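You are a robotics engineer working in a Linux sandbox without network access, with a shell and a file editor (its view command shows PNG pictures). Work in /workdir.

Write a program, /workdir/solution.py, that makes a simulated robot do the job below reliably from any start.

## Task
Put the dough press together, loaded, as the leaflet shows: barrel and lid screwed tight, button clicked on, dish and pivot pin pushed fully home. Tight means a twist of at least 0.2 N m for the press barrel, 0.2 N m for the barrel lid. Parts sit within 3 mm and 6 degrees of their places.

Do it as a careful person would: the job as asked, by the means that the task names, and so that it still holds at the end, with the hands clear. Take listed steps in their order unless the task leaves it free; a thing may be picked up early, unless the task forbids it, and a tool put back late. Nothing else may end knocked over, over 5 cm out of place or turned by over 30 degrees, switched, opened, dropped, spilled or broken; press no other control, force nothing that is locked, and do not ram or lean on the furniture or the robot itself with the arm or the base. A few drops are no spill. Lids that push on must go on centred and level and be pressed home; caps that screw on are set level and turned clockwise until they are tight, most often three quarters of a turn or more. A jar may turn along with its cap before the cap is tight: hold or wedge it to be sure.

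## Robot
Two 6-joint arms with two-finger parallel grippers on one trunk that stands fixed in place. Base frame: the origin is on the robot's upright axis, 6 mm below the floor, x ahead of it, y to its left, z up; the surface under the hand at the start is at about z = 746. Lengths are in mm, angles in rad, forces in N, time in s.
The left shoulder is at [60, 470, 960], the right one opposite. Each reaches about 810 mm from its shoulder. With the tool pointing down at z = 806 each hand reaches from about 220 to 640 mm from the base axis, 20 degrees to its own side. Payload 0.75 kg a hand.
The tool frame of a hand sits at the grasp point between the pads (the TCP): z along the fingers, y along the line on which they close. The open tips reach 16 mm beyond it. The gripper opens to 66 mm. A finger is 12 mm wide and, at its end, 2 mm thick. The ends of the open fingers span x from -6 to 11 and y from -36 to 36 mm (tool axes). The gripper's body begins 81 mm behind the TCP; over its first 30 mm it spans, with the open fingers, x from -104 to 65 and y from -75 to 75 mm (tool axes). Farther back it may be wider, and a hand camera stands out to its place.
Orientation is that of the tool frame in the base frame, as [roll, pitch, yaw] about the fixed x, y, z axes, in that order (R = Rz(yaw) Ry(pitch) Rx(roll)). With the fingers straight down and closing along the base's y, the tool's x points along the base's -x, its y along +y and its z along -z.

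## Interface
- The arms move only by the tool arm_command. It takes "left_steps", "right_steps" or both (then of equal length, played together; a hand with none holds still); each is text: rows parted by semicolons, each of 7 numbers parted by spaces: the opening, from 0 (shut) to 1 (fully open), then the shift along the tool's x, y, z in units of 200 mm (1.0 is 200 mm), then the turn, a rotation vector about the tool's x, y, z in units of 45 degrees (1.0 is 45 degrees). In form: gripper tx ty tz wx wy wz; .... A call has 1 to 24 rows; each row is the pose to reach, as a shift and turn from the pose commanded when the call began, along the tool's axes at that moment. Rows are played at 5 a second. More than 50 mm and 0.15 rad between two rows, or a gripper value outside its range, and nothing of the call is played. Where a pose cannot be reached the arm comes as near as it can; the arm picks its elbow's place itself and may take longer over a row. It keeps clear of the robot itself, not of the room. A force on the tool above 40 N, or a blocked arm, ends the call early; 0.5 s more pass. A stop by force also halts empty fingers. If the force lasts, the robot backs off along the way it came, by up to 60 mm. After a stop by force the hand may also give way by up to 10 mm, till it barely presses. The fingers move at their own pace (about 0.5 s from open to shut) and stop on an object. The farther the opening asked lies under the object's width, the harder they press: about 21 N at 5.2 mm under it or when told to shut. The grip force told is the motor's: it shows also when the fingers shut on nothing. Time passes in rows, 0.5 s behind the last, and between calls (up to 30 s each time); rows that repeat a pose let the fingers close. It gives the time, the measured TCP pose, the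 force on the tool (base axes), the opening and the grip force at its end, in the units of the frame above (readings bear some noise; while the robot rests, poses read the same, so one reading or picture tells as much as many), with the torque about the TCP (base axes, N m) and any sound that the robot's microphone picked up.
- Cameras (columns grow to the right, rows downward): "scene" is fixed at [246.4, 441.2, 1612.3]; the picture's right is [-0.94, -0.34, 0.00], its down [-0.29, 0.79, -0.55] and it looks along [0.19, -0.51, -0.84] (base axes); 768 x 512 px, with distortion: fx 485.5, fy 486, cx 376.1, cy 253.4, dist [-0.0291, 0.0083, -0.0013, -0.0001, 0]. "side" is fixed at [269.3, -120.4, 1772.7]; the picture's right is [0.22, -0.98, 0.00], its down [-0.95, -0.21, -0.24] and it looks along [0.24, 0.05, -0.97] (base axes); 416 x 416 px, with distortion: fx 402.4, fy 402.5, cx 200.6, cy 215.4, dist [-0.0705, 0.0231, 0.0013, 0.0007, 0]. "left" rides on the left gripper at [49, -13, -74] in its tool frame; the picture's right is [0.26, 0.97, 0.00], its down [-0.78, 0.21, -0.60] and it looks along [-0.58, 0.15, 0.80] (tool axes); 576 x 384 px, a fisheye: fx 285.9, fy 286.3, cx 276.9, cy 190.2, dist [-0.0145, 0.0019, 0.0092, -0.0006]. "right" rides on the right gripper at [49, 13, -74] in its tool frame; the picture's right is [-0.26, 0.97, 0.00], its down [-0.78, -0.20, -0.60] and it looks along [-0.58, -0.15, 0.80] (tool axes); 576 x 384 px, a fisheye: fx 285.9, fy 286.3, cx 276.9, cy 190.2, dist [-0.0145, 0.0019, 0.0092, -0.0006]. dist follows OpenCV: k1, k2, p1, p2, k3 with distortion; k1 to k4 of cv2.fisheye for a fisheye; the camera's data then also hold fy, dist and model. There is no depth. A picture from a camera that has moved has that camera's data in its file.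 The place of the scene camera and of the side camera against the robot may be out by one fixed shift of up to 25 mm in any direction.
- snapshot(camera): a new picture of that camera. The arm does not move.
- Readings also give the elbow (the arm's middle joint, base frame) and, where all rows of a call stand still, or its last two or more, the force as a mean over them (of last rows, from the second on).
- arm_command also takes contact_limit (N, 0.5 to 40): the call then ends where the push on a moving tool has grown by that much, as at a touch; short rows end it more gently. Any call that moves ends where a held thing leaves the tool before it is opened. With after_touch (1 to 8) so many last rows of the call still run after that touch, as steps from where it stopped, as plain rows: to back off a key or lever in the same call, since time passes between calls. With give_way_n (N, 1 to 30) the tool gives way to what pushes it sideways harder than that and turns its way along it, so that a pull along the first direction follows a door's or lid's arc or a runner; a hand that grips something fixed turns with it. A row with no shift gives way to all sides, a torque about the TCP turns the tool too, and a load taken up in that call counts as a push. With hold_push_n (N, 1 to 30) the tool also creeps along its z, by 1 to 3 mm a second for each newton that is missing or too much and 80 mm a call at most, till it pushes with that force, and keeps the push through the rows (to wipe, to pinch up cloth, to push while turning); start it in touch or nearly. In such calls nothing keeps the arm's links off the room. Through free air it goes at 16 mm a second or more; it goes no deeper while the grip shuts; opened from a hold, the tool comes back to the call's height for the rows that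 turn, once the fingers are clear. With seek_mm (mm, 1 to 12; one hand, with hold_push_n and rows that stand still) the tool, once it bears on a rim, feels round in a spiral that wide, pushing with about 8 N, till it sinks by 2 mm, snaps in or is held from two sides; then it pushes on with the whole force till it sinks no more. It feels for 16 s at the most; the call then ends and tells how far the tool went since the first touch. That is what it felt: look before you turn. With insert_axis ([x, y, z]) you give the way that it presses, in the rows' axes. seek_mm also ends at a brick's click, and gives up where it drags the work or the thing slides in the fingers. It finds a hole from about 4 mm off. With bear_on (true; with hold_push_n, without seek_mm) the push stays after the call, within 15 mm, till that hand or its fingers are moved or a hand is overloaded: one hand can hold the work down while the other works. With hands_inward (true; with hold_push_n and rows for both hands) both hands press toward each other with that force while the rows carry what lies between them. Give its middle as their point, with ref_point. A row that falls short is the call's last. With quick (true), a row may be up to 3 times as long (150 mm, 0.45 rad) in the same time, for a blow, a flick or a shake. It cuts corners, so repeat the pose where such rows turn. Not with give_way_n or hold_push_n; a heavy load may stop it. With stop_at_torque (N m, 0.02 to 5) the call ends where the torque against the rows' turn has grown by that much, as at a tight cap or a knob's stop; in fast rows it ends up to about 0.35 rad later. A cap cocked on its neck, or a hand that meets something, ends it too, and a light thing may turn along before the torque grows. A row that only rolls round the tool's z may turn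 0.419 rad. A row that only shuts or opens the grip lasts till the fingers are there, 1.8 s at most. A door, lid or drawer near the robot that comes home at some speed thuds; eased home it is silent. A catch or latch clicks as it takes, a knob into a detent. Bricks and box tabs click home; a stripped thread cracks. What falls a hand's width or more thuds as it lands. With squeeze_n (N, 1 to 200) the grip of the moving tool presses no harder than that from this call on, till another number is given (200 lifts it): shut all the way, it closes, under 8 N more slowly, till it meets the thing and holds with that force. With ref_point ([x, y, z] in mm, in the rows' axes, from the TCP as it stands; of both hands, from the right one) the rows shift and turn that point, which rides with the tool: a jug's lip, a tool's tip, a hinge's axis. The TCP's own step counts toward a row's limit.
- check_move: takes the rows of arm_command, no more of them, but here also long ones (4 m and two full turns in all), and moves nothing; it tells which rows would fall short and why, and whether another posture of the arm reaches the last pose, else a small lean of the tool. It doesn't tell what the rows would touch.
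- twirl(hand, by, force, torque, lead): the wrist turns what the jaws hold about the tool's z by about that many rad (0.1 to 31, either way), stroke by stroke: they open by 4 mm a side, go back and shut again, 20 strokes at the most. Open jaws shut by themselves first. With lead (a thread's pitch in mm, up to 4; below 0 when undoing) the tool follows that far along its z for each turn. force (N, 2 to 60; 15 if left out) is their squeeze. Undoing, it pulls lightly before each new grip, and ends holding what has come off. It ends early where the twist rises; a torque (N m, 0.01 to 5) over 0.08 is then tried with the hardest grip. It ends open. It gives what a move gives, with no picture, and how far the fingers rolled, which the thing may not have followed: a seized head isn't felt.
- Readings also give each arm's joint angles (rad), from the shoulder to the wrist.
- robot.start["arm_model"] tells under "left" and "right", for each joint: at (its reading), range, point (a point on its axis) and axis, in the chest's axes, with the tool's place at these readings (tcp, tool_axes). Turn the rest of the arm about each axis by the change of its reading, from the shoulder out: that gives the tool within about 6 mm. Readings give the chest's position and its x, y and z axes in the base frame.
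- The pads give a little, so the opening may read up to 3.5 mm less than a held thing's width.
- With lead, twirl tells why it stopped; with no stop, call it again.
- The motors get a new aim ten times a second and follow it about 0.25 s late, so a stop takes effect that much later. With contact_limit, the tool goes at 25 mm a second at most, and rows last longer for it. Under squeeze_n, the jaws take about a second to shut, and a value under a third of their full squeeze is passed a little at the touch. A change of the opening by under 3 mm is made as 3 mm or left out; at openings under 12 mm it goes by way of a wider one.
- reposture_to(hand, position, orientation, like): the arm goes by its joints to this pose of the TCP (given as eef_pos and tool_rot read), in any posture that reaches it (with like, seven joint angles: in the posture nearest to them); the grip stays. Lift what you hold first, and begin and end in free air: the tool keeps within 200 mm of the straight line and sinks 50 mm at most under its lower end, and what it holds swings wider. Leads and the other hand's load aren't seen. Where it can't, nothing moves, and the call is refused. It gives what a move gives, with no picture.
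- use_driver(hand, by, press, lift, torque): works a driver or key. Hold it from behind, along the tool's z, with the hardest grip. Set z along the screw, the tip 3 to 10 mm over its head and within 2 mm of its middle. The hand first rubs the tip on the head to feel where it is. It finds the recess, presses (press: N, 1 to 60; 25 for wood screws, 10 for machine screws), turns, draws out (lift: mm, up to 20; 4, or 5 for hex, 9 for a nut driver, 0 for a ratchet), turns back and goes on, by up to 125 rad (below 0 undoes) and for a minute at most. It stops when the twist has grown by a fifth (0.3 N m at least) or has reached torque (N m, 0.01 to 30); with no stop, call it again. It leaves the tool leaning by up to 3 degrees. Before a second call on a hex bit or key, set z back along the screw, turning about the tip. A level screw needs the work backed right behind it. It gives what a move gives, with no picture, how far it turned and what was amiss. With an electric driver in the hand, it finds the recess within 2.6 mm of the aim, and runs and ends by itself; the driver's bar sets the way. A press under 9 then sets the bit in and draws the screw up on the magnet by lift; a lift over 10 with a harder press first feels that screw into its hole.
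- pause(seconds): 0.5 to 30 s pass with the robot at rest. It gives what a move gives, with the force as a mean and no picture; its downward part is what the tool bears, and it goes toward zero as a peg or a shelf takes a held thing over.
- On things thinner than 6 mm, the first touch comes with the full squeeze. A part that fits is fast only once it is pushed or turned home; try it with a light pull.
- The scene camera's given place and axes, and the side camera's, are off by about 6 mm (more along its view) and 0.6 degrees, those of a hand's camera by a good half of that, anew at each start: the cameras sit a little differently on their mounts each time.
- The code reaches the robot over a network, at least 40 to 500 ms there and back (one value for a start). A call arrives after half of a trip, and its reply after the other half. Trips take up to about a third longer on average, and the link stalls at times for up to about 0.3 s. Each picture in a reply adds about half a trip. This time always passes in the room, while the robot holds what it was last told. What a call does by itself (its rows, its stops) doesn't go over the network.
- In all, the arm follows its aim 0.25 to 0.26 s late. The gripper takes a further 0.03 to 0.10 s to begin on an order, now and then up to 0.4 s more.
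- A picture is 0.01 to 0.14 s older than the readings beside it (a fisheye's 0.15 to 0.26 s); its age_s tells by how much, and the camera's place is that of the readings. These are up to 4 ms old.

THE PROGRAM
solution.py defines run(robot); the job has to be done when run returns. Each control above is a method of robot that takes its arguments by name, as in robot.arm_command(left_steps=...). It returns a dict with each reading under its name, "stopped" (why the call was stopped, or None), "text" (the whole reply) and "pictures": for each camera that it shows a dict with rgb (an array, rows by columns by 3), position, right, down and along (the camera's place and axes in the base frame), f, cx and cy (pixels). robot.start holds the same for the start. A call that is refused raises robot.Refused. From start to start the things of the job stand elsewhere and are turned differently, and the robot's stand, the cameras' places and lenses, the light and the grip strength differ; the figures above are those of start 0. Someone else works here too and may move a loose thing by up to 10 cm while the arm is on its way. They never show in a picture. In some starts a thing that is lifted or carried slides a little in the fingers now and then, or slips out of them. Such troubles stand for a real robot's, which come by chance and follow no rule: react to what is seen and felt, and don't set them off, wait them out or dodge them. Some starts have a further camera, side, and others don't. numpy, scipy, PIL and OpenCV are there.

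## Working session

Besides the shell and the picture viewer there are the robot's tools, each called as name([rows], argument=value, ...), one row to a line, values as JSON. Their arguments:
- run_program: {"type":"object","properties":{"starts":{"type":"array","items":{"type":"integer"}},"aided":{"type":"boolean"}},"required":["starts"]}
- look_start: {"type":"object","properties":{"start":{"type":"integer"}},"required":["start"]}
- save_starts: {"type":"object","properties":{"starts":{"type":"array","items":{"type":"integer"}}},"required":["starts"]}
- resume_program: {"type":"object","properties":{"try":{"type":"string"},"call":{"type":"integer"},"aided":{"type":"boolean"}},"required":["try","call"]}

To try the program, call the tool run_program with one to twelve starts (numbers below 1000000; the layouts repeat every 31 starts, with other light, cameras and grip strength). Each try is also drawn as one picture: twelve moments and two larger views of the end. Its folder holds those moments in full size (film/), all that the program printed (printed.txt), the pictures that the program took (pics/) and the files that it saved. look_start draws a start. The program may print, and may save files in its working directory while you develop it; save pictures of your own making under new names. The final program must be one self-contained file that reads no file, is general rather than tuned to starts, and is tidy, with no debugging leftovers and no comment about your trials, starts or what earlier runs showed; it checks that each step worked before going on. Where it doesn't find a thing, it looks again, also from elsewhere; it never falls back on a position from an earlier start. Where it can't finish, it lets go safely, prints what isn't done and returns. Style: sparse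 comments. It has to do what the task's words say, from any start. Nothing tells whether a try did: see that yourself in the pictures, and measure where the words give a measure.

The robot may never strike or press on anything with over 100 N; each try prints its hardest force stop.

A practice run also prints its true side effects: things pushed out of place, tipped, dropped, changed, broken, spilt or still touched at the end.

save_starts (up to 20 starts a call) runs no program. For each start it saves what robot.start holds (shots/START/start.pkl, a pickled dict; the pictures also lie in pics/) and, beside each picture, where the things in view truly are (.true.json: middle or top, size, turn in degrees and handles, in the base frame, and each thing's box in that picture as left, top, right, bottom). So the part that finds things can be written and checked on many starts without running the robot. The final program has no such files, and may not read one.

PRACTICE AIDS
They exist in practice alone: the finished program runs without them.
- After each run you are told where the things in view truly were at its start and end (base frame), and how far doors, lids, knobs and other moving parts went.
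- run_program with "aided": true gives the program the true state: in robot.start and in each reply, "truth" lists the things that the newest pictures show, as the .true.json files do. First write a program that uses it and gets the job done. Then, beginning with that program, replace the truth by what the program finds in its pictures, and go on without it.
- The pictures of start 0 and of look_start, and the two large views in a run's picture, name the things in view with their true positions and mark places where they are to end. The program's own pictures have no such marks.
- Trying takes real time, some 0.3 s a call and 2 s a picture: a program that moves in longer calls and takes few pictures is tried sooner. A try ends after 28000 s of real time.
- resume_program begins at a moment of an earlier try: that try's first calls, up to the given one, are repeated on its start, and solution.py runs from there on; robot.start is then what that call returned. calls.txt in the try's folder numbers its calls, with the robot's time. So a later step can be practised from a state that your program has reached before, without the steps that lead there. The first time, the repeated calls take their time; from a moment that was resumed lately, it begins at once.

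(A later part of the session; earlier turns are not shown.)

```bash
cd /workdir && cat src/a_math.py src/b_solids.py src/c_hand.py src/d_track.py
```

```text
"""Assemble the dough press: dish, die, barrel, dough, plunger, lid, button, lever, pin.

Lengths are in mm. Poses are 4 x 4 matrices in the base frame. The stand serves as the
calibration target for the arms, and every part is measured in the hand before it is fitted.
"""
import copy
import functools
import heapq
import itertools

import cv2
import numpy as np
from numpy.linalg import inv, norm
from scipy.signal import fftconvolve
from scipy.spatial import ConvexHull
from scipy.spatial.transform import Rotation

rad, deg = np.radians, np.degrees
UP = np.array([0., 0., 1.])
TWIST_UNITS = np.array([1, 1, 1, .01, .01, .01])


class Trouble(Exception):
    """A step did not work out."""


class Blocked(Trouble):
    """There is no free way."""


class Stopped(Trouble):
    """The robot ended a move early."""


def first(option):
    return option[0]


def shift(x=0., y=0., z=0.):
    T = np.eye(4)
    T[:3, 3] = x, y, z
    return T


def turn(axis, angle):
    T = np.zeros(np.shape(angle) + (4, 4))
    i, j, sine = (axis + 1) % 3, (axis + 2) % 3, np.sin(angle)
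    T[..., axis, axis] = T[..., 3, 3] = 1
    T[..., i, i] = T[..., j, j] = np.cos(angle)
    T[..., j, i], T[..., i, j] = sine, -sine
    return T


def rx(angle):
    return turn(0, angle)


def ry(angle):
    return turn(1, angle)


def rz(angle):
    return turn(2, angle)


def frame(R, p):
    T = np.eye(4)
    T[:3, :3] = R[:3, :3]
    T[:3, 3] = p
    return T


def moved(poses, by):
    """The poses, shifted along the base's axes."""
    return poses + (np.asarray(by, float) @ np.eye(3, 4))[..., None] * np.eye(4)[3]


def twist(v):
    """The pose for a shift v[:3] and a rotation vector v[3:]."""
    return frame(cv2.Rodrigues(np.array(v[3:6], float))[0], v[:3])


def untwist(T):
    return np.r_[T[:3, 3], Rotation.from_matrix(T[:3, :3]).as_rotvec()]


def place(T, points):
    return np.asarray(points, float) @ T[:3, :3].T + T[:3, 3]


def unit(v):
    return v / (norm(v, axis=-1, keepdims=True) + 1e-12)


def wrap(angle, period=2 * np.pi):
    return (angle + period / 2) % period - period / 2


def heading(T, axis=0):
    return np.arctan2(T[1, axis], T[0, axis])


def between(A, B, t):
    spin = untwist(B @ inv(A))[3:]
    return frame(twist(np.r_[0, 0, 0, spin * t]) @ A, A[:3, 3] * (1 - t) + B[:3, 3] * t)


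def lean(a, b):
    return np.arccos(np.clip(unit(a) @ unit(b), -1, 1))


def swing(a, b):
    """The shortest rotation that takes direction a to direction b."""
    return twist(np.r_[0, 0, 0, unit(np.cross(a, b + np.array([1e-7, 0, 0]))) * lean(a, b)])
# ---------------------------------------------------------------- solids
# edges(eye, step) gives points on visible edges, with tangents and outward directions.
# hit(eye, rays, shrink) gives the ray parameter of the first hit; gap(points) a distance.

class Box:
    def __init__(self, tint, x, y, z, bevel=0., trim=0.):
        self.tint, self.bevel, self.trim = tint, bevel, trim
        self.ends = np.array([sorted(x), sorted(y), sorted(z)], float).T

    def edges(self, eye, step):
        out = []
        for a, i, j in itertools.product(range(3), (0, 1), (0, 1)):
            u, v = (a + 1) % 3, (a + 2) % 3
            away, along = np.zeros(3), np.eye(3)[a]
            away[u], away[v] = 2 * i - 1, 2 * j - 1
            corner = self.ends[0] + along * self.trim
            corner[u], corner[v] = self.ends[i, u], self.ends[j, v]
            facing = ((eye - corner) * away > 0).sum()
            length = self.ends[1, a] - self.ends[0, a] - 2 * self.trim
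            if facing == 0 or length <= 0:
                continue
            if self.bevel:
                graze = unit(np.cross(along, eye - corner))
                graze = unit(away) if facing == 2 else graze * np.sign(graze @ away)
                corner = corner + self.bevel * (graze - away)
            n = max(1, int(length / step))
            points = corner + np.outer((np.arange(n) + .5) / n * length, along)
            out.append((points, np.tile(along, (n, 1)), np.tile(away, (n, 1))))
        return out

    def hit(self, eye, rays, shrink):
        a, b = (self.ends[0] + shrink - eye) / rays, (self.ends[1] - shrink - eye) / rays
        near, far = np.minimum(a, b).max(1), np.maximum(a, b).min(1)
        return np.where((near < far) & (near > 0), near, np.inf)

    def gap(self, points):
        d = np.maximum(self.ends[0] - points, points - self.ends[1])
        return norm(np.maximum(d, 0), axis=-1) + np.minimum(d.max(-1), 0)


class Tube:
    def __init__(self, tint, radius, z, bore=0., bevel=0.):
        self.tint, self.radius, self.z, self.bore, self.bevel = tint, radius, z, bore, bevel

    def edges(self, eye, step):
        out = []
        for radius, side in ((self.radius, 1), (self.bore, -1))[:1 + (self.bore > 0)]:
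            n = max(12, int(2 * np.pi * radius / step))
            a = np.arange(n) * 2 * np.pi / n
            radial, along = np.c_[np.cos(a), np.sin(a), 0 * a], np.c_[-np.sin(a), np.cos(a), 0 * a]
            for z, up in zip(self.z, (-1, 1)):
                points, away = radial * radius + UP * z, radial * side + UP * up
                wall, face = ((eye - points) * radial).sum(1) * side > 0, (eye[2] - z) * up > 0
                if self.bevel and side > 0:
                    graze = unit(np.cross(along, eye - points))
                    graze *= np.sign((graze * away).sum(1))[:, None]
                    points = points + self.bevel * (np.where((wall & face)[:, None], unit(away), graze) - away)
                out.append((points[wall | face], along[wall | face], away[wall | face]))
        reach, n = norm(eye[:2]), int((self.z[1] - self.z[0] - 2 * self.bevel) / step)
        if reach > 1.05 * self.radius and n > 0:
            heights = np.linspace(self.z[0] + self.bevel, self.z[1] - self.bevel, 2 * n + 1)[1::2]
            for side in (-1, 1):
                a = np.arctan2(eye[1], eye[0]) + side * np.arccos(self.radius / reach)
                radial = np.tile([np.cos(a), np.sin(a), 0], (n, 1))
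                out.append((radial * self.radius + np.outer(heights, UP), np.tile(UP, (n, 1)), radial))
        return out

    def hit(self, eye, rays, shrink):
        square = rays[:, 0] ** 2 + rays[:, 1] ** 2 + 1e-12
        middle = -(rays[:, :2] @ eye[:2]) / square

        def span(radius):
            half = np.sqrt(np.maximum(middle ** 2 - (eye[:2] @ eye[:2] - radius ** 2) / square, 0))
            return middle - half, middle + half

        a, b = (self.z[0] + shrink - eye[2]) / rays[:, 2], (self.z[1] - shrink - eye[2]) / rays[:, 2]
        near, far = span(self.radius - shrink)
        near, far = np.maximum(np.minimum(a, b), near), np.minimum(np.maximum(a, b), far)
        if self.bore:
            a, b = span(self.bore + shrink)
            near = np.where((near > a) & (near < b), b, near)
        return np.where((near < far) & (near > 0), near, np.inf)

    def gap(self, points):
        a = np.hypot(points[..., 0], points[..., 1]) - self.radius
        b = np.maximum(self.z[0] - points[..., 2], points[..., 2] - self.z[1])
        return np.hypot(np.maximum(a, 0), np.maximum(b, 0)) + np.minimum(np.maximum(a, b), 0)


class Ball:
    def __init__(self, tint, radius, middle):
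        self.tint, self.radius, self.middle = tint, radius, np.array(middle, float)

    def edges(self, eye, step):
        view, ratio = unit(eye - self.middle), self.radius / norm(eye - self.middle)
        across, n = unit(np.cross(view, [.1, .9, .2])), max(12, int(2 * np.pi * self.radius / step))
        a = np.arange(n) * 2 * np.pi / n
        radial = np.outer(np.cos(a), across) + np.outer(np.sin(a), np.cross(view, across))
        away = radial * np.sqrt(1 - ratio ** 2) + view * ratio
        return [(self.middle + away * self.radius, np.cross(view, radial), away)]

    def hit(self, eye, rays, shrink):
        eye, square = eye - self.middle, (rays ** 2).sum(1)
        middle = -(rays @ eye) / square
        half = middle ** 2 - (eye @ eye - (self.radius - shrink) ** 2) / square
        return np.where((half > 0) & (middle > 0), middle - np.sqrt(np.maximum(half, 0)), np.inf)

    def gap(self, points):
        return norm(points - self.middle, axis=-1) - self.radius


class Holes:
    """Round dark marks on the plane z = 0."""
    tint = 'hole'

    def __init__(self, radius, middles=((0, 0, 0),)):
        self.radius, self.middles = radius, np.array(middles, float)

    def edges(self, eye, step):
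        if unit(eye)[2] < .2:
            return []
        n = max(4, int(12 * self.radius / step))
        a = np.tile(np.arange(n) * 2 * np.pi / n, len(self.middles))
        radial, along = np.c_[np.cos(a), np.sin(a), 0 * a], np.c_[-np.sin(a), np.cos(a), 0 * a]
        return [(np.repeat(self.middles, n, 0) + radial * self.radius, along, radial)]

    def hit(self, eye, rays, shrink):
        return np.full(len(rays), np.inf)

    def gap(self, points):
        return np.full(points.shape[:-1], np.inf)


class Hull:
    """A convex solid that only hides or obstructs."""
    tint = 'none'

    def __init__(self, corners):
        self.planes = np.unique(ConvexHull(corners).equations.round(4), axis=0)

    def edges(self, eye, step):
        return []

    def hit(self, eye, rays, shrink):
        slope = rays @ self.planes[:, :3].T
        t = -(self.planes[:, :3] @ eye + self.planes[:, 3] + shrink) / slope
        near, far = np.where(slope < 0, t, 0).max(1), np.where(slope > 0, t, np.inf).min(1)
        return np.where(near < far, near, np.inf)

    def gap(self, points):
        return (points @ self.planes[:, :3].T + self.planes[:, 3]).max(-1)


class Wire:
    """A lone straight edge."""

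    def __init__(self, tint, start, end, away):
        self.tint, self.start, self.end, self.away = tint, np.array(start, float), np.array(end, float), away

    def edges(self, eye, step):
        n = max(4, int(norm(self.end - self.start) / step))
        points = np.linspace(self.start, self.end, n)
        return [(points, np.tile(unit(self.end - self.start), (n, 1)), np.tile(self.away, (n, 1)))]

    hit, gap = Holes.hit, Holes.gap


class Rim:
    """A level, rounded rectangular edge; side 1 has its face inside, side -1 outside."""

    def __init__(self, tint, half, corner, z, side=1, up=1):
        self.tint, self.side, self.up, self.inner, self.corner, self.z = tint, side, up, np.array(half) - corner, corner, z

    def edges(self, eye, step):
        out = []
        for quarter in range(4):
            (a, b), R = self.inner[::1 - 2 * (quarter % 2)], rz(quarter * np.pi / 2)[:3, :3].T
            n, m = int(2 * b / step) + 1, int(1.6 * self.corner / step) + 1
            angle = np.r_[np.zeros(n), (np.arange(m) + .5) / m * np.pi / 2]
            radial = np.c_[np.cos(angle), np.sin(angle), 0 * angle]
            middle = np.c_[0 * angle + a, np.r_[np.linspace(-b, b, n), np.full(m, b)], 0 * angle + self.z]
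            out.append(((middle + radial * self.corner) @ R, np.cross(UP, radial) @ R, (radial * self.side + UP * self.up) @ R))
        return out

    hit, gap = Holes.hit, Holes.gap


class Placed:
    def __init__(self, solid, at):
        self.solid, self.tint, self.at, self.back = solid, solid.tint, at, inv(at)

    def edges(self, eye, step):
        R = self.at[:3, :3].T
        return [(place(self.at, points), along @ R, away @ R)
                for points, along, away in self.solid.edges(place(self.back, eye), step)]

    def hit(self, eye, rays, shrink):
        return self.solid.hit(place(self.back, eye), rays @ self.at[:3, :3], shrink)

    def gap(self, points):
        return self.solid.gap(place(self.back, points))


def placed(shape, at):
    return [Placed(solid, at) for solid in shape]


def circle(count, radius, z=0.):
    a = np.arange(count) * 2 * np.pi / count
    return np.c_[radius * np.cos(a), radius * np.sin(a), 0 * a + z]


def hits(shape, eye, rays, shrink=0.):
    with np.errstate(all='ignore'):
        return np.array([solid.hit(eye, rays, shrink) for solid in shape])
# ---------------------------------------------------------------- the hand

# Cross-sections of a finger in the tool frame: z, x from, x to, y from, y to (y beyond its pad).
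FINGER = np.array([(16, -1.1, 8.3, 0, 2.5), (-25, -15.7, 17, 3.8, 19.7), (-54, -27, 27, 7, 28), (-81, -27, 27, 7, 30)])
FINGER_EDGES = [((-1.8, .06, 14), (-23.9, 6.1, -48), (-1, 0, 0)), ((.8, -.13, 16), (6.4, -.13, 16), (0, 0, 1)),
                ((7.51, 4.67, -28), (10.04, 6.13, -41.5), (-1, 0, 0)), ((11.6, 6.47, -44.3), (17.9, 7.4, -51.1), (-1, 0, 0)),
                ((4, 7.52, -55.44), (16, 7.52, -55.44), (0, 0, 1)), ((9.17, 3.74, 13), (16.92, 19.66, -25), (1, 1, 0))]
PALM = [((-25, 30), (-75, 75), (-105, -81)), ((-110, -25), (-25, 25), (-145, -81)),
        ((30, 65), (-28, 28), (-100, -70)), ((-33, 33), (-30, 30), (-220, -105))]
OPEN = 66.
PAD = shift(3.6, 0, 11)


def finger_sections(opening, side, heights):
    x0, x1, y0, y1 = (np.interp(-np.array(heights), -FINGER[:, 0], FINGER[:, i]) for i in range(1, 5))
    return np.concatenate([np.c_[x, side * (y + opening / 2), heights] for x in (x0, (x0 + x1) / 2, x1) for y in (y0, y1)])


def finger_edges(opening):
    return [Wire('dark', *((np.array(ends) + [0, opening / 2, 0]) * [1, side, 1]), np.array(away) * [1, side, 1])
            for *ends, away in FINGER_EDGES for side in (-1, 1)]


def finger_solids(opening):
    return [Hull(finger_sections(opening, side, (16, -25, -54, -68))) for side in (-1, 1)]


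def box_points(ends, pitch=20):
    grid = np.array(list(itertools.product(*(np.linspace(a, b, 2 + int((b - a) / pitch)) for a, b in ends))))
    return grid[((grid == grid.min(0)) | (grid == grid.max(0))).any(1)]


PALM_POINTS = np.concatenate([box_points(ends) for ends in PALM])


@functools.lru_cache(64)
def finger_points(opening, tips=True):
    heights = (16, 8, 0, -10, -22, -36, -52, -66)[0 if tips else 3:]
    return np.concatenate([finger_sections(opening, side, heights) for side in (-1, 1)])
# ---------------------------------------------------------------- fitting shapes to pictures

def tint_of(name, colours):
    """How much the colours look like the tint; about 1 for a clear case."""
    r, g, b = colours[..., 0], colours[..., 1], colours[..., 2]
    total = r + g + b + 24
    red = 4 * (r - g - .7 * abs(g - b)) / total
    if name == 'red':
        return red
    if name == 'steel':
        return -red
    if name == 'gold':
        return 4 * (g - b) / total - .3 * np.maximum(red, 0) - 4 * np.maximum(g - r, 0) / total
    if name == 'wood':
        return 4 * (r - b) / total
    if name == 'green':
        return (6 * g - 4 * r - 2 * b) / total
    if name == 'white':
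        return 1.5 * np.log(total) - 2 * abs(r - b) / total
    if name == 'black':
        return -np.log(total) - 3 * abs(r - b) / total
    if name == 'dotted':
        (a, b), (_, c) = (np.gradient(slope) for slope in np.gradient(np.log(total)))
        return .5 * np.log(cv2.GaussianBlur(np.maximum(a + c - 1.5 * np.hypot(a - c, 2 * b), 0), (0, 0), 2) + .002)
    return -np.log(total)


class Picture:
    def __init__(self, data):
        self.data, self.size = data, np.array(data['rgb'].shape[1::-1])
        self.image = cv2.GaussianBlur(data['rgb'].astype(np.float32), (0, 0), .6)
        u, _, v = np.linalg.svd(np.c_[data['right'], data['down'], data['along']])
        self.pose = frame(u @ v, data['position'])
        self.focal, self.tints = data['f'], {}

    def project(self, points):
        """Pixels of points given in the camera's frame."""
        x, y, z, k = points[..., 0], points[..., 1], points[..., 2], self.data.get('dist', [0] * 5)
        if self.data.get('model') == 'fisheye':
            r = np.hypot(x, y) + 1e-9
            angle = np.minimum(np.arctan2(r, z), 1.6)
            s = angle ** 2
            scale = angle * (1 + s * (k[0] + s * (k[1] + s * (k[2] + s * k[3])))) / r
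            a, b = x * scale, y * scale
        else:
            x, y = x / np.maximum(z, 1), y / np.maximum(z, 1)
            s = np.minimum(x * x + y * y, 2)
            scale = 1 + s * (k[0] + s * (k[1] + s * k[4]))
            a = x * scale + 2 * k[2] * x * y + k[3] * (s + 2 * x * x)
            b = y * scale + 2 * k[3] * x * y + k[2] * (s + 2 * y * y)
        return np.stack([self.focal * a + self.data['cx'], self.data.get('fy', self.focal) * b + self.data['cy']], -1)

    def inside(self, pixels, margin=4):
        within = ((pixels > margin) & (pixels < self.size - 1 - margin)).all(-1)
        if self.data.get('model') == 'fisheye':
            within &= norm(pixels - [self.data['cx'], self.data['cy']], axis=-1) < 1.03 * self.focal - margin
        return within

    def colours(self, pixels):
        pixels = pixels.astype(np.float32)
        return cv2.remap(self.image, pixels[..., 0], pixels[..., 1], cv2.INTER_CUBIC, borderMode=cv2.BORDER_REPLICATE)

    def tint(self, name):
        if name not in self.tints:
            self.tints[name] = tint_of(name, self.image)
        return self.tints[name]

    def agreement(self, pixels, normals, kinds, reach):
        """For many outlines at once: how well the picture changes across each, judged reach pixels to either side."""
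        total, worth = np.zeros(len(pixels)), 0
        for kind in set(kinds):
            rows, tint = kinds == kind, self.tint(kind)
            aside = normals[rows] * (min(reach, 1.8) if kind == 'hole' else reach)
            inner, outer = (cv2.remap(tint, (pixels[:, rows] + side * aside).astype(np.float32), None, cv2.INTER_LINEAR,
                                      borderMode=cv2.BORDER_REPLICATE) for side in (-1, 1))
            change, weight = inner - outer, {'crease': .25, 'grey': .6}.get(kind, 1)
            change = abs(change) if weight < 1 else change
            total += weight * (np.maximum(change, -.1) / (abs(change) + .25) * self.inside(pixels[:, rows])).sum(1)
            worth += weight * rows.sum()
        return total / worth


def hidden(points, blockers, margin=-.8):
    """Which points lie behind a blocker; all in the camera's frame."""
    covered, reach = np.zeros(len(points), bool), norm(points, axis=1)
    for shape, pose in blockers:
        covered |= hits(shape, inv(pose)[:3, 3], points @ pose[:3, :3], margin).min(0) < 1 - 3 / reach
    return covered


class Outline:
    """The visible edge points of a shape at a pose in the camera's frame."""

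    def __init__(self, picture, shape, pose, blockers=(), step=None):
        eye = inv(pose)[:3, 3]
        step = step or np.clip(norm(eye) / 60, 1.5, 3.1)
        found = [(*edge, np.full(len(edge[0]), i)) for i, solid in enumerate(shape) for edge in solid.edges(eye, step)]
        points, along, away, owner = (np.concatenate(column) for column in zip(*found))
        rays = points - eye
        reach = norm(rays, axis=1)
        outward = unit(np.cross(rays, along))
        outward *= np.where((outward * away).sum(1) < 0, -1, 1)[:, None]
        tints = np.array([solid.tint for solid in shape] + ['none'])
        aside = outward * reach[:, None] * .004
        outer, inner = hits(shape, eye, rays + aside), hits(shape, eye, rays - aside)
        beyond = tints[np.where(np.isfinite(outer.min(0)), outer.argmin(0), -1)]
        alike = beyond == tints[owner]
        seam = alike & (outer.argmin(0) != inner.argmin(0))
        seam &= np.maximum(abs(outer.min(0) - 1), abs(inner.min(0) - 1)) * reach < 4
        pixels = picture.project(place(pose, points))
        tangent = picture.project(place(pose, points + along)) - pixels
        normal = unit(tangent[:, ::-1] * [1, -1])
        normal *= np.sign(((picture.project(place(pose, points + outward)) - pixels) * normal).sum(1))[:, None]
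        keep = ~seam & (hits(shape, eye, rays, .35).min(0) > 1 - 1.2 / reach)
        keep &= norm(tangent, axis=1) > .12 * picture.focal / reach
        whole = keep.sum()
        keep &= picture.inside(pixels) & ~hidden(place(pose, points), blockers)
        self.share, self.keep = keep.sum() / max(whole, 1), keep
        self.points, self.pixels, self.normal = points[keep], pixels[keep], normal[keep]
        self.kind, self.owner = np.where(alike, 'crease', tints[owner])[keep], owner[keep]

    def evidence(self, picture, reach):
        """Offsets along each normal, with the contrast and the edge's plausibility there."""
        offsets = np.arange(-reach - 2, reach + 2.1, .5)
        line = self.pixels[:, None] + self.normal[:, None] * offsets[None, :, None]
        tangent = (self.normal[:, ::-1] * [1, -1])[:, None] * np.where(self.kind == 'hole', .4, 1)[:, None, None]
        profile = sum(picture.colours(line + tangent * k) for k in (-1, 0, 1)) / 3
        contrast = norm(profile[:, 5:-3] - profile[:, 3:-5], axis=2)
        weight = contrast / (contrast + 8)
        for kind in set(self.kind):
            rows = self.kind == kind
            if kind in ('crease', 'grey'):
                weight[rows] *= .5
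            else:
                tint = tint_of(kind, profile[rows])
                weight[rows] *= np.clip((tint[:, :-8] - tint[:, 8:]) / .4, 0, 1)
        return offsets[4:-4], contrast, weight

    def candidates(self, picture, reach):
        offsets, contrast, weight = self.evidence(picture, reach)
        a, b, c = contrast[:, :-2], contrast[:, 1:-1], contrast[:, 2:]
        where = offsets[1:-1] + .25 * (a - c) / np.minimum(a - 2 * b + c, -1e-6)
        weight = np.where((b > a) & (b >= c) & (b > 2.5), weight[:, 1:-1], 0)
        best = np.argsort(-weight, axis=1)[:, :3]
        return np.take_along_axis(where, best, 1), np.take_along_axis(weight, best, 1)


FINE = ((6, 2.5), (4, 1.2), (3, .8))


class Guess:
    """A shape's likely pose in the camera's frame, with its spread (mm, degrees) about a basis fixed in the shape."""

    def __init__(self, shape, pose, spread, basis=np.eye(4), blockers=()):
        self.shape, self.pose, self.basis, self.blockers = shape, pose, basis, blockers
        self.spread = np.array(spread, float) * [1, 1, 1, 1.75, 1.75, 1.75]

    def moved(self, pose, amount):
        return pose @ self.basis @ twist(amount * TWIST_UNITS) @ inv(self.basis)


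class Fit:
    """Moves a shape till its edges lie on the picture's.

    info weighs a twist of the result; score is the share of edge points that found their edge.
    """

    def __init__(self, picture, guess, start=None, stages=FINE):
        prior = np.diag(1 / guess.spread ** 2)
        self.pose, self.info = guess.pose if start is None else start, prior * 0
        self.score = self.merit = self.count = 0
        for reach, width in stages:
            self.outline = line = Outline(picture, guess.shape, self.pose, guess.blockers)
            if len(line.points) < 12:
                return
            where, weight = line.candidates(picture, reach)
            rows = np.arange(len(where))

            def offset(T):
                return ((picture.project(place(T, line.points)) - line.pixels) * line.normal).sum(1)

            slope = np.array([offset(guess.moved(self.pose, d * .01)) * 100 for d in np.eye(6)]).T
            for _ in range(5):
                miss = where - offset(self.pose)[:, None]
                trust = weight / (1 + (miss / width) ** 2) ** 2
                self.miss, self.trust = miss[rows, trust.argmax(1)], trust.max(1)
                self.info = slope.T @ (slope * self.trust[:, None]) / width ** 2
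                drift = untwist(inv(guess.pose @ guess.basis) @ self.pose @ guess.basis) / TWIST_UNITS
                pull = slope.T @ (self.trust * self.miss) / width ** 2 - prior @ drift
                self.pose = guess.moved(self.pose, np.linalg.solve(self.info + prior, pull))
        good = (abs(self.miss) < 1.2) & (self.trust > .08)
        worth = np.where(line.kind == 'crease', .3, 1)
        self.count, self.score = good.sum(), good @ worth / worth.sum()
        self.merit = (worth * np.sqrt(self.trust)).sum() / (worth.sum() + 10)


def search(picture, guess, tries=1500):
    """Draws poses from the guess, narrows in on those whose outline suits the picture, and fits the best."""
    random, leaders, width, best = np.random.default_rng(0), np.zeros((1, 6)), 1.2 * guess.spread, guess.pose
    for stage in range(5):
        line = Outline(picture, guess.shape, best, guess.blockers)
        if len(line.points) < 12:
            break
        some = random.permutation(len(line.points))[:160]
        amounts = leaders[random.integers(len(leaders), size=tries)] + random.normal(size=(tries, 6)) * width
        amounts[:len(leaders)] = leaders
        turns = Rotation.from_rotvec(amounts[:, 3:] / 100).as_matrix()
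        points = place(inv(guess.basis), line.points[some]) @ turns.transpose(0, 2, 1) + amounts[:, None, :3]
        pixels = picture.project(place(guess.pose @ guess.basis, points).astype(np.float32))
        scale = picture.focal / norm(best[:3, 3]) * norm(np.r_[width[:3], width[3:] / 100 * points.std((0, 1)).max()])
        scores = picture.agreement(pixels, line.normal[some], line.kind[some], np.clip(scale / 5, 1.3, 9))
        scores -= .002 * ((amounts / guess.spread) ** 2).sum(1)
        order = np.argsort(-scores)
        leaders, ranked = amounts[order[:25]], pixels[order[:25]]
        best, width, tries = guess.moved(guess.pose, leaders[0]), width * .45, 700
        if scale < 2.5:
            break
    starts = [best]
    if stage:
        apart = np.flatnonzero(norm(ranked - ranked[0], axis=2).mean(1) > 2.5)
        starts += [guess.moved(guess.pose, leaders[i]) for i in apart[:1]]
    return max((Fit(picture, guess, start) for start in starts), key=lambda fit: fit.merit)
```

```bash
cd /workdir && cat src/e_arm.py src/f_calibration.py src/g_parts.py src/h_bench.py
```

```text
# ---------------------------------------------------------------- one arm

LOWEST = np.array([-3, -1.75, .36, -3, -1.78, -3])
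HIGHEST = np.array([3, 1.218, 3, 3, 2.14, 3])
FLANGE = shift(199.7) @ ry(np.pi / 2)
# Rough masses along the arm: the link that carries each, its place there, its weight in N.
WEIGHTS = ((1, (30, 0, 150), 8), (2, (150, 0, 0), 9), (3, (0, 0, 0), 3), (5, (75, 0, 8), 8))
DEAD_BAND = np.array([2.1, 6.8, 5.8, 2.7, 2.9, 2.7])
SAG, SLACK = np.array([0, -2.53, 0, -13, -7, 0]), np.array([0, -1.8, -5.9, 0, 0, 0])


def aimed(point, azimuth, tilt, roll=0.):
    """A tool pose that points down, then leans by tilt to point along the azimuth."""
    return frame(rz(azimuth) @ ry(np.pi - tilt) @ rz(roll), point)


class Arm:
    """Joint vectors are in the motors' terms; poses are true ones, as far as calibrated."""

    def __init__(self, robot, side):
        self.robot, self.side, self.sign = robot, side, 1 if side == 'right' else -1
        self.shoulder = np.array([60, -470. * self.sign, 960])
        self.errors = np.zeros(16)
        self.opening, self.held, self.hold, self.grasp, self.haven = OPEN, None, None, None, None
        self.take(robot.start)
        self.order = self.aim = self.q
        self.sense, self.bias, self.free, self.adrift = np.zeros(6), np.zeros((2, 6)), True, True
        picture = Picture(robot.start['pictures'][side])
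        self.mount = inv(self.links(self.q)[-1]) @ picture.pose

    def links(self, q):
        chain = [frame(rz(q[0]), self.shoulder)]
        for step in (ry(q[1]), frame(ry(q[2] - np.pi / 2), (59.55, 0, 300)), frame(rx(q[3]), (300, 0, 0)),
                     ry(q[4]), rx(q[5]), FLANGE):
            chain.append(chain[-1] @ step)
        return chain

    def loads(self, q):
        """Gravity's torque on each joint in N m."""
        chain = np.array(self.links(q))
        axes = chain[range(6), :3, (2, 1, 1, 0, 1, 0)]
        torque = np.zeros(6)
        for link, spot, weight in WEIGHTS:
            arm = place(chain[link], spot) - chain[:link + 1, :3, 3]
            torque[:link + 1] += weight / 1000 * (arm[:, 0] * axes[:link + 1, 1] - arm[:, 1] * axes[:link + 1, 0])
        return torque

    def bend(self, q, errors):
        return .01 * (errors[:6] + np.r_[0, errors[6:10], 0] * self.loads(q))

    def tool(self, q=None, errors=None):
        q, errors = self.q if q is None else q, self.errors if errors is None else errors
        return self.links(q + self.bend(q, errors))[-1] @ twist(errors[10:] * TWIST_UNITS)

    def camera(self, q=None):
        return self.tool(q) @ self.mount

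    def inverse(self, poses, flip=1):
        """Joint angles for poses of the ideal arm, elbow up; not numbers beyond its reach."""
        wrist = poses[..., :3, 3] - 199.7 * poses[..., :3, 2] - self.shoulder
        x, y, z = wrist[..., 0], wrist[..., 1], wrist[..., 2]
        upper, offset = np.hypot(59.55, 300), np.arctan2(59.55, 300)
        cosine = (x * x + y * y + z * z - upper ** 2 - 300 ** 2) / (600 * upper)
        elbow, waist = np.arccos(np.where(abs(cosine) < 1, cosine, np.nan)), np.arctan2(y, x)
        pitch = np.arctan2(np.hypot(x, y), z) - np.arctan2(300 * np.sin(elbow), upper + 300 * cosine) - offset
        M = flip * ry(np.pi / 2 - pitch - elbow - offset) @ rz(-waist) @ poses @ ry(-np.pi / 2)
        return np.stack([waist, pitch, elbow + offset, np.arctan2(M[..., 1, 0], -M[..., 2, 0]),
                         flip * np.arccos(np.clip(flip * M[..., 0, 0], -1, 1)), np.arctan2(M[..., 0, 1], M[..., 0, 2])], -1)

    def solve(self, pose):
        """Joint angles that bring the true tool to the pose; None where that cannot be."""
        q = self.inverse(pose @ inv(twist(self.errors[10:] * TWIST_UNITS)))
        q = q - self.bend(q - .01 * self.errors[:6], self.errors)
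        return q if ((q > LOWEST) & (q < HIGHEST)).all() and q[4] > .2 else None

    def bearing(self, point):
        return np.arctan2(point[1] - self.shoulder[1], point[0] - self.shoulder[0])

    def take(self, reply):
        def reading(name):
            return np.array(reply[f'{self.side}_{name}'], float)

        q = np.delete(reading('joint angles'), 2) * [self.sign, 1, 1, self.sign, 1, self.sign]
        finer = self.inverse(frame(Rotation.from_euler('xyz', reading('tool_rot')).as_matrix(), reading('eef_pos')), np.sign(q[4]))
        self.q = finer if abs(finer - q).max() < .003 else q
        self.width, self.force, self.moment = float(reading('gripper_width')), reading('contact_force'), reading('moment')
        self.heard = reply.get('heard') or ''
        self.reply = reply  #D

    def restart(self, q):
        """Goes to the joint angles by an absolute order, on which the relative rows then build."""
        pose = self.links(q)[-1]
        like = np.insert(q * [self.sign, 1, 1, self.sign, 1, self.sign], 2, 0)
        self.take(self.robot.reposture_to(hand=self.side, position=pose[:3, 3].tolist(), like=like.tolist(),
                                          orientation=Rotation.from_matrix(pose[:3, :3]).as_euler('xyz').tolist()))
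        self.order, self.aim, self.sense, self.free, self.adrift = q, self.q, np.zeros(6), True, False

    def send(self, orders, **options):
        """Plays joint orders as rows, adding rows in between where they lie too far apart."""
        rows, last = [], self.order
        for order in orders:
            for count in itertools.count(1):
                poses = [self.links(q)[-1] for q in np.linspace(last, order, count + 1)]
                steps = np.array([untwist(inv(a) @ b) for a, b in zip(poses, poses[1:])])
                if norm(steps[:, :3], axis=1).max() < 47 and norm(steps[:, 3:], axis=1).max() < .145:
                    break
            rows += zip(np.linspace(last, order, count + 1)[1:], poses[1:])
            last = order
        for start in range(0, len(rows), 24):
            part, origin = rows[start:start + 24], inv(self.links(self.order)[-1])
            table = [np.r_[self.opening / OPEN, untwist(origin @ pose) / np.repeat([200, np.pi / 4], 3)] for _, pose in part]
            text = ';'.join(' '.join(f'{value:.6f}' for value in row) for row in table)
            before = self.q  #D
            reply = self.robot.arm_command(**{self.side + '_steps': text}, **options)
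            self.take(reply)
            self.order = part[-1][0]
            LOG.append(('move', self.side, before, np.array([o for o, _ in part]), self.q, {k: v for k, v in reply.items() if k != 'pictures'}))  #D
            if reply['stopped'] or 'out of reach' in reply['text']:
                note('STOP', sound(reply))  #D
                for arm in (self, self.partner):
                    arm.take(reply)
                    arm.order, arm.aim, arm.free, arm.adrift = arm.q, arm.q, True, True
                raise Stopped(f'the {self.side} arm stopped: {reply["stopped"] or "out of reach"}')

    def lag(self, q, sense):
        """How far each joint stays behind its order, for the sense in which it last moved."""
        loads = self.loads(q)
        band = DEAD_BAND + [0, 1.41 * abs(loads[1]), 0, 0, 0, 0]
        return (band * sense + SAG * loads + SLACK) / 1000 + (self.bias[0] * (1 - sense) + self.bias[1] * (1 + sense)) / 2

    def follow(self, path, learn=0., **options):
        """Runs through joint vectors, leading each joint by its lag; in free air it learns from what is left."""
        orders, last = [], self.q if self.free else self.aim
        for q in path:
            moves = abs(q - last) > np.array([.6, 2, 1.5, 1.5, 1.5, 2]) / 1000
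            self.sense = np.where(moves, np.sign(q - last), self.sense)
            last = np.where(moves, q, last)
            orders.append(np.minimum(q + self.lag(q, self.sense), HIGHEST))
        self.aim, self.free = path[-1], learn > 0
        self.send(orders + orders[-1:], **options)
        share = np.array([self.sense <= 0, self.sense >= 0]) * .7 + .3
        self.bias = np.clip(self.bias + learn * share * np.clip(self.aim - self.q, -.01, .01), -.02, .02)

    def line(self, start, end, pace):
        """Joint vectors along a straight line, pace mm apart; None where it leaves the reach."""
        length = max(norm(end[:3, 3] - start[:3, 3]), 100 * norm(untwist(inv(start) @ end)[3:]))
        path = [self.solve(between(start, end, t)) for t in np.linspace(0, 1, 2 + int(length / pace))[1:]]
        return None if any(q is None for q in path) or abs(np.diff([self.aim] + path, axis=0)).max() > 1 else path

    def glide(self, pose, pace=8, learn=0.):
        """Goes straight to the pose, and tells by how much the tool misses it."""
        path = self.line(self.tool(self.q if self.free else self.aim), pose, pace)
        if path is None:
            raise Trouble(f'a pose is beyond the {self.side} arm')
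        self.follow(path, learn)
        miss = self.tool()[:3, 3] - pose[:3, 3]
        note('glide', self.side, pose[:3, 3], 'miss', miss, deg(untwist(self.tool() @ inv(pose))[3:]), 'F', self.force, self.moment, 'w', self.width, sound(self.reply))  #D
        return miss

    def settle(self, pose, pace=4):
        """Glides to a pose in free air, and corrects what is left."""
        for _ in range(3):
            if norm(self.glide(pose, pace, .6)) < 1.8:
                break

    def grip(self, opening, squeeze=200):
        self.opening = opening
        self.send([self.order] * (3 if opening else 5 if squeeze > 30 else 12), squeeze_n=squeeze)
        note('grip', self.side, opening, self.width, self.reply[self.side + '_finger_force'], sound(self.reply))  #D

    def relax(self):
        """Takes back whatever the arm pushes or pulls with."""
        self.aim, self.free = self.q, True
        self.send([self.q + self.lag(self.q, self.sense * .6)])
# ---------------------------------------------------------------- calibration

def find_mount(arm, picture):
    """Places the hand camera against the fingers, whose edges show in its picture."""
    guess = Guess(finger_edges(arm.width), inv(arm.mount), (3, 3, 3, 1, 1, 1))
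    fit = Fit(picture, guess, stages=((45, 30), (30, 15), (22, 11), (12, 5)) + FINE)
    if fit.score > .6:
        arm.mount = inv(fit.pose)
    return fit.score > .6


class Calibration:
    """A Kalman filter over both arms' errors and the stand's x, y, z and heading."""

    def __init__(self, arms, stand):
        one_arm = np.r_[2, 2, 2, 5, 5, 5, .1, .2, 1.5, 1.5, 1.5, 1, 1.5, .4, .4, .4]
        self.arms, self.state = arms, np.r_[np.zeros(32), stand[:3, 3], 100 * heading(stand)]
        self.covariance = np.diag(np.r_[one_arm, one_arm, 25, 25, 15, 10] ** 2)

    def stand(self, state=None):
        x, y, z, yaw = (self.state if state is None else state)[32:]
        return shift(x, y, z) @ rz(yaw / 100)

    def disturb(self, spread, turn, motion=np.eye(4)):
        moved = motion @ self.stand()
        self.state[[32, 33, 35]] = moved[0, 3], moved[1, 3], 100 * heading(moved)
        self.covariance[[32, 33, 35], [32, 33, 35]] += spread ** 2, spread ** 2, (100 * turn) ** 2

    def update(self, arm, fit):
        """Takes in the stand's pose as the arm's camera sees it now, unless that is far too unlikely."""
        own = np.arange(16) + 16 * self.arms.index(arm)
        used, seen = np.r_[own, 32:36], inv(fit.pose)
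        eye = shift(*seen[:3, 3])

        def miss(state):
            return untwist(seen @ inv(arm.tool(errors=state[own]) @ arm.mount) @ self.stand(state)) / TWIST_UNITS

        carry = np.array([untwist(eye @ twist(d * TWIST_UNITS * .01) @ inv(eye)) * 100 / TWIST_UNITS for d in np.eye(6)]).T
        noise = 6 * inv(fit.info + np.eye(6) * 1e-4) + carry @ np.diag([.6, .6, .6, .15, .15, .15]) ** 2 @ carry.T
        state = self.state
        for _ in range(3):
            here, slope = miss(state), np.zeros((6, 36))
            for i in used:
                slope[:, i] = (miss(state + np.eye(36)[i] * .01) - here) * 100
            weight = inv(slope @ self.covariance @ slope.T + noise)
            surprise = slope @ (state - self.state) - here
            gain = self.covariance @ slope.T @ weight
            state = self.state + gain @ surprise
        self.surprise = surprise @ weight @ surprise  #D
        if surprise @ weight @ surprise > 150:
            return False
        self.state, self.covariance = state, (np.eye(36) - gain @ slope) @ self.covariance
        for i, each in enumerate(self.arms):
            each.errors = state[16 * i:16 * i + 16]
        return True
# ---------------------------------------------------------------- the things

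def pinches(point, azimuths, tilts):
    """Grasps with the pads at the point, as the tool's poses in the part's frame."""
    return [aimed(point, rad(azimuth), rad(tilt)) @ inv(PAD) for azimuth in azimuths for tilt in tilts]


class Thing:
    """rests are its poses on the table, the usual one first; twins are the turns that leave it the same.

    It can be lifted by its grasps, and slid by its drags.
    """

    def __init__(self, name, shape, rests=(np.eye(4),), twins=(np.eye(4),), width=0., grasps=(), drags=(), squeeze=200):
        self.name, self.shape, self.rests, self.twins = name, shape, rests, twins
        self.width, self.grasps, self.drags, self.squeeze, self.opening = width, grasps, drags, squeeze, min(OPEN, width + 18)
        eyes = np.array([(1, 1, 1), (-1, -1, 1), (1, -1, -1), (-1, 1, -1)]) * 900.
        points = np.concatenate([edge[0] for solid in shape for eye in eyes for edge in solid.edges(eye, 12)])
        self.points = points[np.unique((points / 4).round(), axis=0, return_index=True)[1]]
        self.middle = (points.min(0) + points.max(0)) / 2
        self.radius = norm(points - self.middle, axis=1).max()

    def gap(self, pose, points, limit=60.):
        local = (points - pose[:3, 3]) @ pose[:3, :3]
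        local = local[norm(local - self.middle, axis=1) < self.radius + limit]
        return min(limit, *(solid.gap(local).min() for solid in self.shape)) if len(local) else limit

    def fills(self, width):
        return -(10 if self.squeeze < 10 else 5) < width - self.width < 4

    def spins_at(self, pose):
        return self.twins is SPINS and abs(pose[2, 2]) > .9


SPINS = rz(rad(np.arange(0, 360, 15)))
TILTS = (0, 12, 22, 32, 42, 50, -15, -30)

# The stand's origin lies on the table under the ring, with the column towards +x.
PIVOT = shift(72.3, 0, 193.5)
STAND = Thing('stand', [
    Box('red', (-60, 105), (-75, 65), (3.7, 13), 1), Box('red', (56.8, 89.8), (-12.95, 12.95), (13, 175.4), 1),
    Box('red', (58.5, 90.1), (7, 13.4), (175.4, 205.8)), Box('red', (58.5, 90.1), (-7, -13.4), (175.4, 205.8)),
    Box('red', (81, 91.3), (-7, 7), (175.4, 204.2)), Box('red', (30, 56.8), (-10.9, 10.9), (44.7, 61)),
    Tube('red', 32, (50.3, 61.2), 20), Tube('steel', 24.35, (61.2, 69.1), 19.75),
    Box('red', (-34, -31), (-71, 42), (13, 16.5)), Box('red', (31, 34), (-71, 42), (13, 16.5)),
    Box('red', (-31, 31), (36.8, 42.3), (13, 21.5)),
    *(Placed(Holes(3.7), PIVOT @ shift(y=-13.4 * side) @ rx(side * np.pi / 2)) for side in (-1, 1))])

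DISH_RIMS = [Rim('white', (27.6, 56.6), 7.9, 17, 1, 0), Rim('white', (24.9, 53.9), 5.2, 17, -1, 0),
             Rim('grey', (26.3, 55.3), 6.9, 1, 1, -1)]
DISH = Thing('dish', DISH_RIMS + [Hull(np.concatenate([edge[0] for rim in DISH_RIMS[::2] for edge in rim.edges(None, 6)]))],
             twins=SPINS[::12], width=55, grasps=pinches((0, -40, 11), (90, 270), (0, 12, 22, 32, -15, -30)))
DIE = Thing('die', [Tube('grey', 23.8, (3.8, 14.4), bevel=.6), Tube('grey', 19, (0, 3.8)),
                    Placed(Holes(1.15, np.concatenate([circle(max(1, 6 * i), 5.75 * i) for i in range(4)])), shift(z=14.4))],
            twins=SPINS, width=47.6, grasps=pinches((0, 0, 10.5), [0], TILTS))
BARREL_GRASPS = pinches((0, 0, 8), [0], (-35, -45, -55, -65, 35, 45, 55)) + pinches((0, 0, 28), [0], TILTS[:4])
BARREL = Thing('barrel', [Tube('gold', 28.45, (-38, 38), 25.1, .5)],
               [shift(z=28.7) @ ry(np.pi / 2), shift(z=38), shift(z=38) @ rx(np.pi)], SPINS, 57,
               BARREL_GRASPS + [rx(np.pi) @ grasp for grasp in BARREL_GRASPS],
               [rz(rad(roll)) @ grasp for roll in (0, 5, 10) for z in (-29, 0, 29) for grasp in pinches((0, 0, z), [0], range(-140, -30, 10))])
DOUGH = Thing('dough', [Tube('green', 21.7, (4.5, 36.2)), Tube('green', 17.6, (36.2, 40.2)), Tube('green', 17.6, (0, 4.5))],
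              twins=SPINS, width=43.4, grasps=pinches((0, 0, 33), [0], TILTS), squeeze=4)
PLUNGER = Thing('plunger', [Tube('white', 24.7, (0, 7.2), bevel=.6), Tube('grey', 6, (7.2, 57), bevel=1.5)],
                twins=SPINS, width=12, grasps=pinches((0, 0, 36), [0], TILTS))
LID = Thing('lid', [Tube('gold', 28.8, (5.2, 19), 6.6, 1), Tube('gold', 24, (0, 5.2), 6.6)],
            twins=SPINS, width=57.2, grasps=pinches((0, 0, 14), [0], TILTS))
BUTTON = Thing('button', [Tube('black', 13.85, (0, 16.3), bevel=.8)],
               twins=SPINS, width=27.7, grasps=pinches((0, 0, 10), [0], TILTS))
LEVER_HOLE = shift(88.2)
LEVER = Thing('lever', [Box('red', (-24.2, 96.2), (-6.1, 6.1), (-7.85, 7.85), .6), Ball('black', 13.95, (-81.5, 0, 0)),
                        Placed(Tube('grey', 5.5, (-69, -24.2)), ry(np.pi / 2)),
                        *(Placed(Holes(3.45), LEVER_HOLE @ shift(y=-6.1 * side) @ rx(side * np.pi / 2)) for side in (-1, 1))],
              [shift(z=11) @ ry(rad(2.2))], width=12.2, grasps=pinches((12, 0, 1), (0, 180), TILTS + (-42,)),
              drags=[rx(rad(roll)) @ grasp for roll in (0, -13, 13, -24, 24) for x in (-15, 50, 86)
                     for grasp in pinches((x, 0, 2 + abs(roll) / 6), (0, 180), TILTS[:6])])
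PIN = Thing('pin', placed([Tube('black', 9.75, (-25.5, -8.4), bevel=.8), Tube('grey', 3, (-8.4, 25.6), bevel=1)], ry(np.pi / 2)),
            [shift(z=9.75)], rx(rad([0, -12, 12, -24, 24])), 19.5, pinches((-17, 0, 0), (0, 180), TILTS))
CRADLE = Thing('cradle', [Box('wood', (-32.4, 27.8), (-25.2, 25.2), (0, 3)),
                          *(Box('wood', (7.9, 21.7), (3.4 * side, 25.2 * side), (3, 15.4)) for side in (-1, 1))])
IN_CRADLE, ON_SAUCER = shift(z=14.4), shift(z=5)
SAUCER = Thing('saucer', [Tube('white', 45, (9, 13), 36), Tube('white', 36, (0, 5))])
LEAFLET = Thing('leaflet', [Placed(Box('white', (0, 3), (-210, 210), (0, 280)), ry(rad(20)))])
LANE = Thing('dish lane', [Box('none', (-30, 30), (-160, -75), (0, 20))])
COLUMN = Thing('column', STAND.shape[1:5])
FINGERS = Thing('fingers', [Tube('none', 30, (-60, -50)), Tube('none', 14, (6, 16))])
HAND = Thing('hand', [Box('none', *ends) for ends in PALM] + finger_solids(30))
# ---------------------------------------------------------------- the workplace and moving about in it

TABLE = 746.
PLATFORM = Box('none', (-300, 179), (-700, 700), (0, 838))


class Bench:
    """Where things are: loose ones in the base frame, fitted ones in the stand's."""

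    def __init__(self, robot):
        self.robot, self.loose, self.fitted, self.ground, self.either_end = robot, {}, {}, None, True
        self.arms = self.left, self.right = [Arm(robot, side) for side in ('left', 'right')]
        self.left.partner, self.right.partner = self.right, self.left
        self.calibration = Calibration(self.arms, shift(2000, 0, TABLE))

    @property
    def stand(self):
        return self.calibration.stand()

    @property
    def table(self):
        return self.calibration.state[34]

    @property
    def press(self):
        """The stand's shape with the large parts that are fitted to it."""
        return STAND.shape + [solid for thing in (BARREL, LID) if thing in self.fitted for solid in placed(thing.shape, self.fitted[thing])]

    def poses(self, without=()):
        stand = self.stand
        poses = {STAND: stand, **self.loose, **{thing: stand @ pose for thing, pose in self.fitted.items()}}
        return {thing: pose for thing, pose in poses.items() if thing not in without}

    def supposing(self, stand, without=()):
        """A copy for planning, with the stand elsewhere."""
        other = copy.copy(self)
        other.calibration, other.loose = Calibration(self.arms, stand), self.poses([STAND, *self.fitted, *without])
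        return other

    def clearance(self, arm, q, opening, poses, touched=(), floor=None, tips=True):
        """The least gap between the arm and the things; the fingers may come close to the touched ones."""
        if q is None:
            return -np.inf
        tool, chain = arm.tool(q), arm.links(q)
        fingers, palm = place(tool, finger_points(opening, tips)), place(tool, PALM_POINTS)
        forearm = np.linspace(chain[2][:3, 3], chain[3][:3, 3], 10)
        gaps = [palm[:, 2].min() - self.table - 12, PLATFORM.gap(palm).min() + 5, PLATFORM.gap(fingers).min() + 12]
        if floor is not None:
            if arm.held:
                fingers = np.r_[fingers, place(tool @ arm.hold, arm.held.points)]
            gaps.append(fingers[:, 2].min() - self.table - floor)
        for thing, pose in poses.items():
            gaps.append(thing.gap(pose, palm if thing in touched else np.r_[palm, fingers], 30))
            if thing.radius > 90:
                gaps.append(thing.gap(pose, forearm, 70) - 35)
        return min(gaps)

    def route(self, arm, goal):
        """Joint vectors to pass on the way to the goal, as low as keeps clear of everything."""
        poses = {**self.poses(), HAND: arm.partner.tool()}

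        def room(q):
            return self.clearance(arm, q, max(arm.width, arm.opening), poses, floor=15)

        def raised(q, up, back, side):
            return np.clip(q + [side, -up - back, 1.7 * back, 0, up - .7 * back, 0], np.r_[LOWEST[:4], .25, -3], HIGHEST)

        need = min(14, room(arm.q) - 1.5, room(goal) - 1.5)
        lifts = [(0, 0, 0), (.1, 0, 0), (.2, 0, 0), (.35, 0, 0), (.1, .3, 0), (.3, .3, 0), (.5, .2, 0)]
        lifts += [(up, back, side) for up, back in ((.03, 0), (.12, .1), (.25, .2)) for side in (-.15, .15)]
        starts, ends = ([raised(q, *lift) for lift in lifts] for q in (arm.q, goal))

        def free(a, b):
            samples = np.linspace(a, b, 2 + int(abs(b - a) @ [40, 40, 25, 14, 14, 8]))
            return all(room(q) > need for start in range(4) for q in samples[start::4])

        leave, arrive = functools.cache(lambda i: free(arm.q, starts[i])), functools.cache(lambda i: free(ends[i], goal))
        for i, j in sorted(itertools.product(range(len(lifts)), repeat=2), key=lambda pair: np.abs([lifts[k] for k in pair]).sum()):
            if leave(i) and arrive(j) and free(starts[i], ends[j]):
                return [starts[i]] * (i > 0) + [ends[j]] * (j > 0) + [goal]
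        raise Blocked(f'no free way for the {arm.side} arm')

    def travel(self, arm, pose, alone=True):
        goal = arm.solve(pose)
        if goal is None:
            raise Trouble(f'a pose is beyond the {arm.side} arm')
        if alone:
            self.park(arm.partner)
        if arm.adrift:
            arm.restart(arm.q + arm.lag(arm.q, np.zeros(6)))
        *corners, goal = self.route(arm, goal)
        before = ([arm.q] + corners)[-1]
        ease = (before - goal) * min(.5, .1 / (abs(before - goal) * [2, 2, 2, 1, 1, .5] + 1e-6).max())
        arm.free, arm.haven = True, None
        arm.follow([q for q in corners for _ in range(2)] + [goal + ease, goal + ease / 3, goal], learn=.2)
        arm.haven = pose
        note('travel', arm.side, pose[:3, 3], 'q', goal, 'vias', len(corners), 'miss', arm.tool()[:3, 3] - pose[:3, 3], 'w', arm.width, sound(arm.reply))  #D

    def park(self, arm):
        """Swings the arm out to its own side."""
        if arm.q[0] * arm.sign > .25:
            self.travel(arm, aimed((380, -440 * arm.sign, self.table + 230), 0, rad(10)), alone=False)
```

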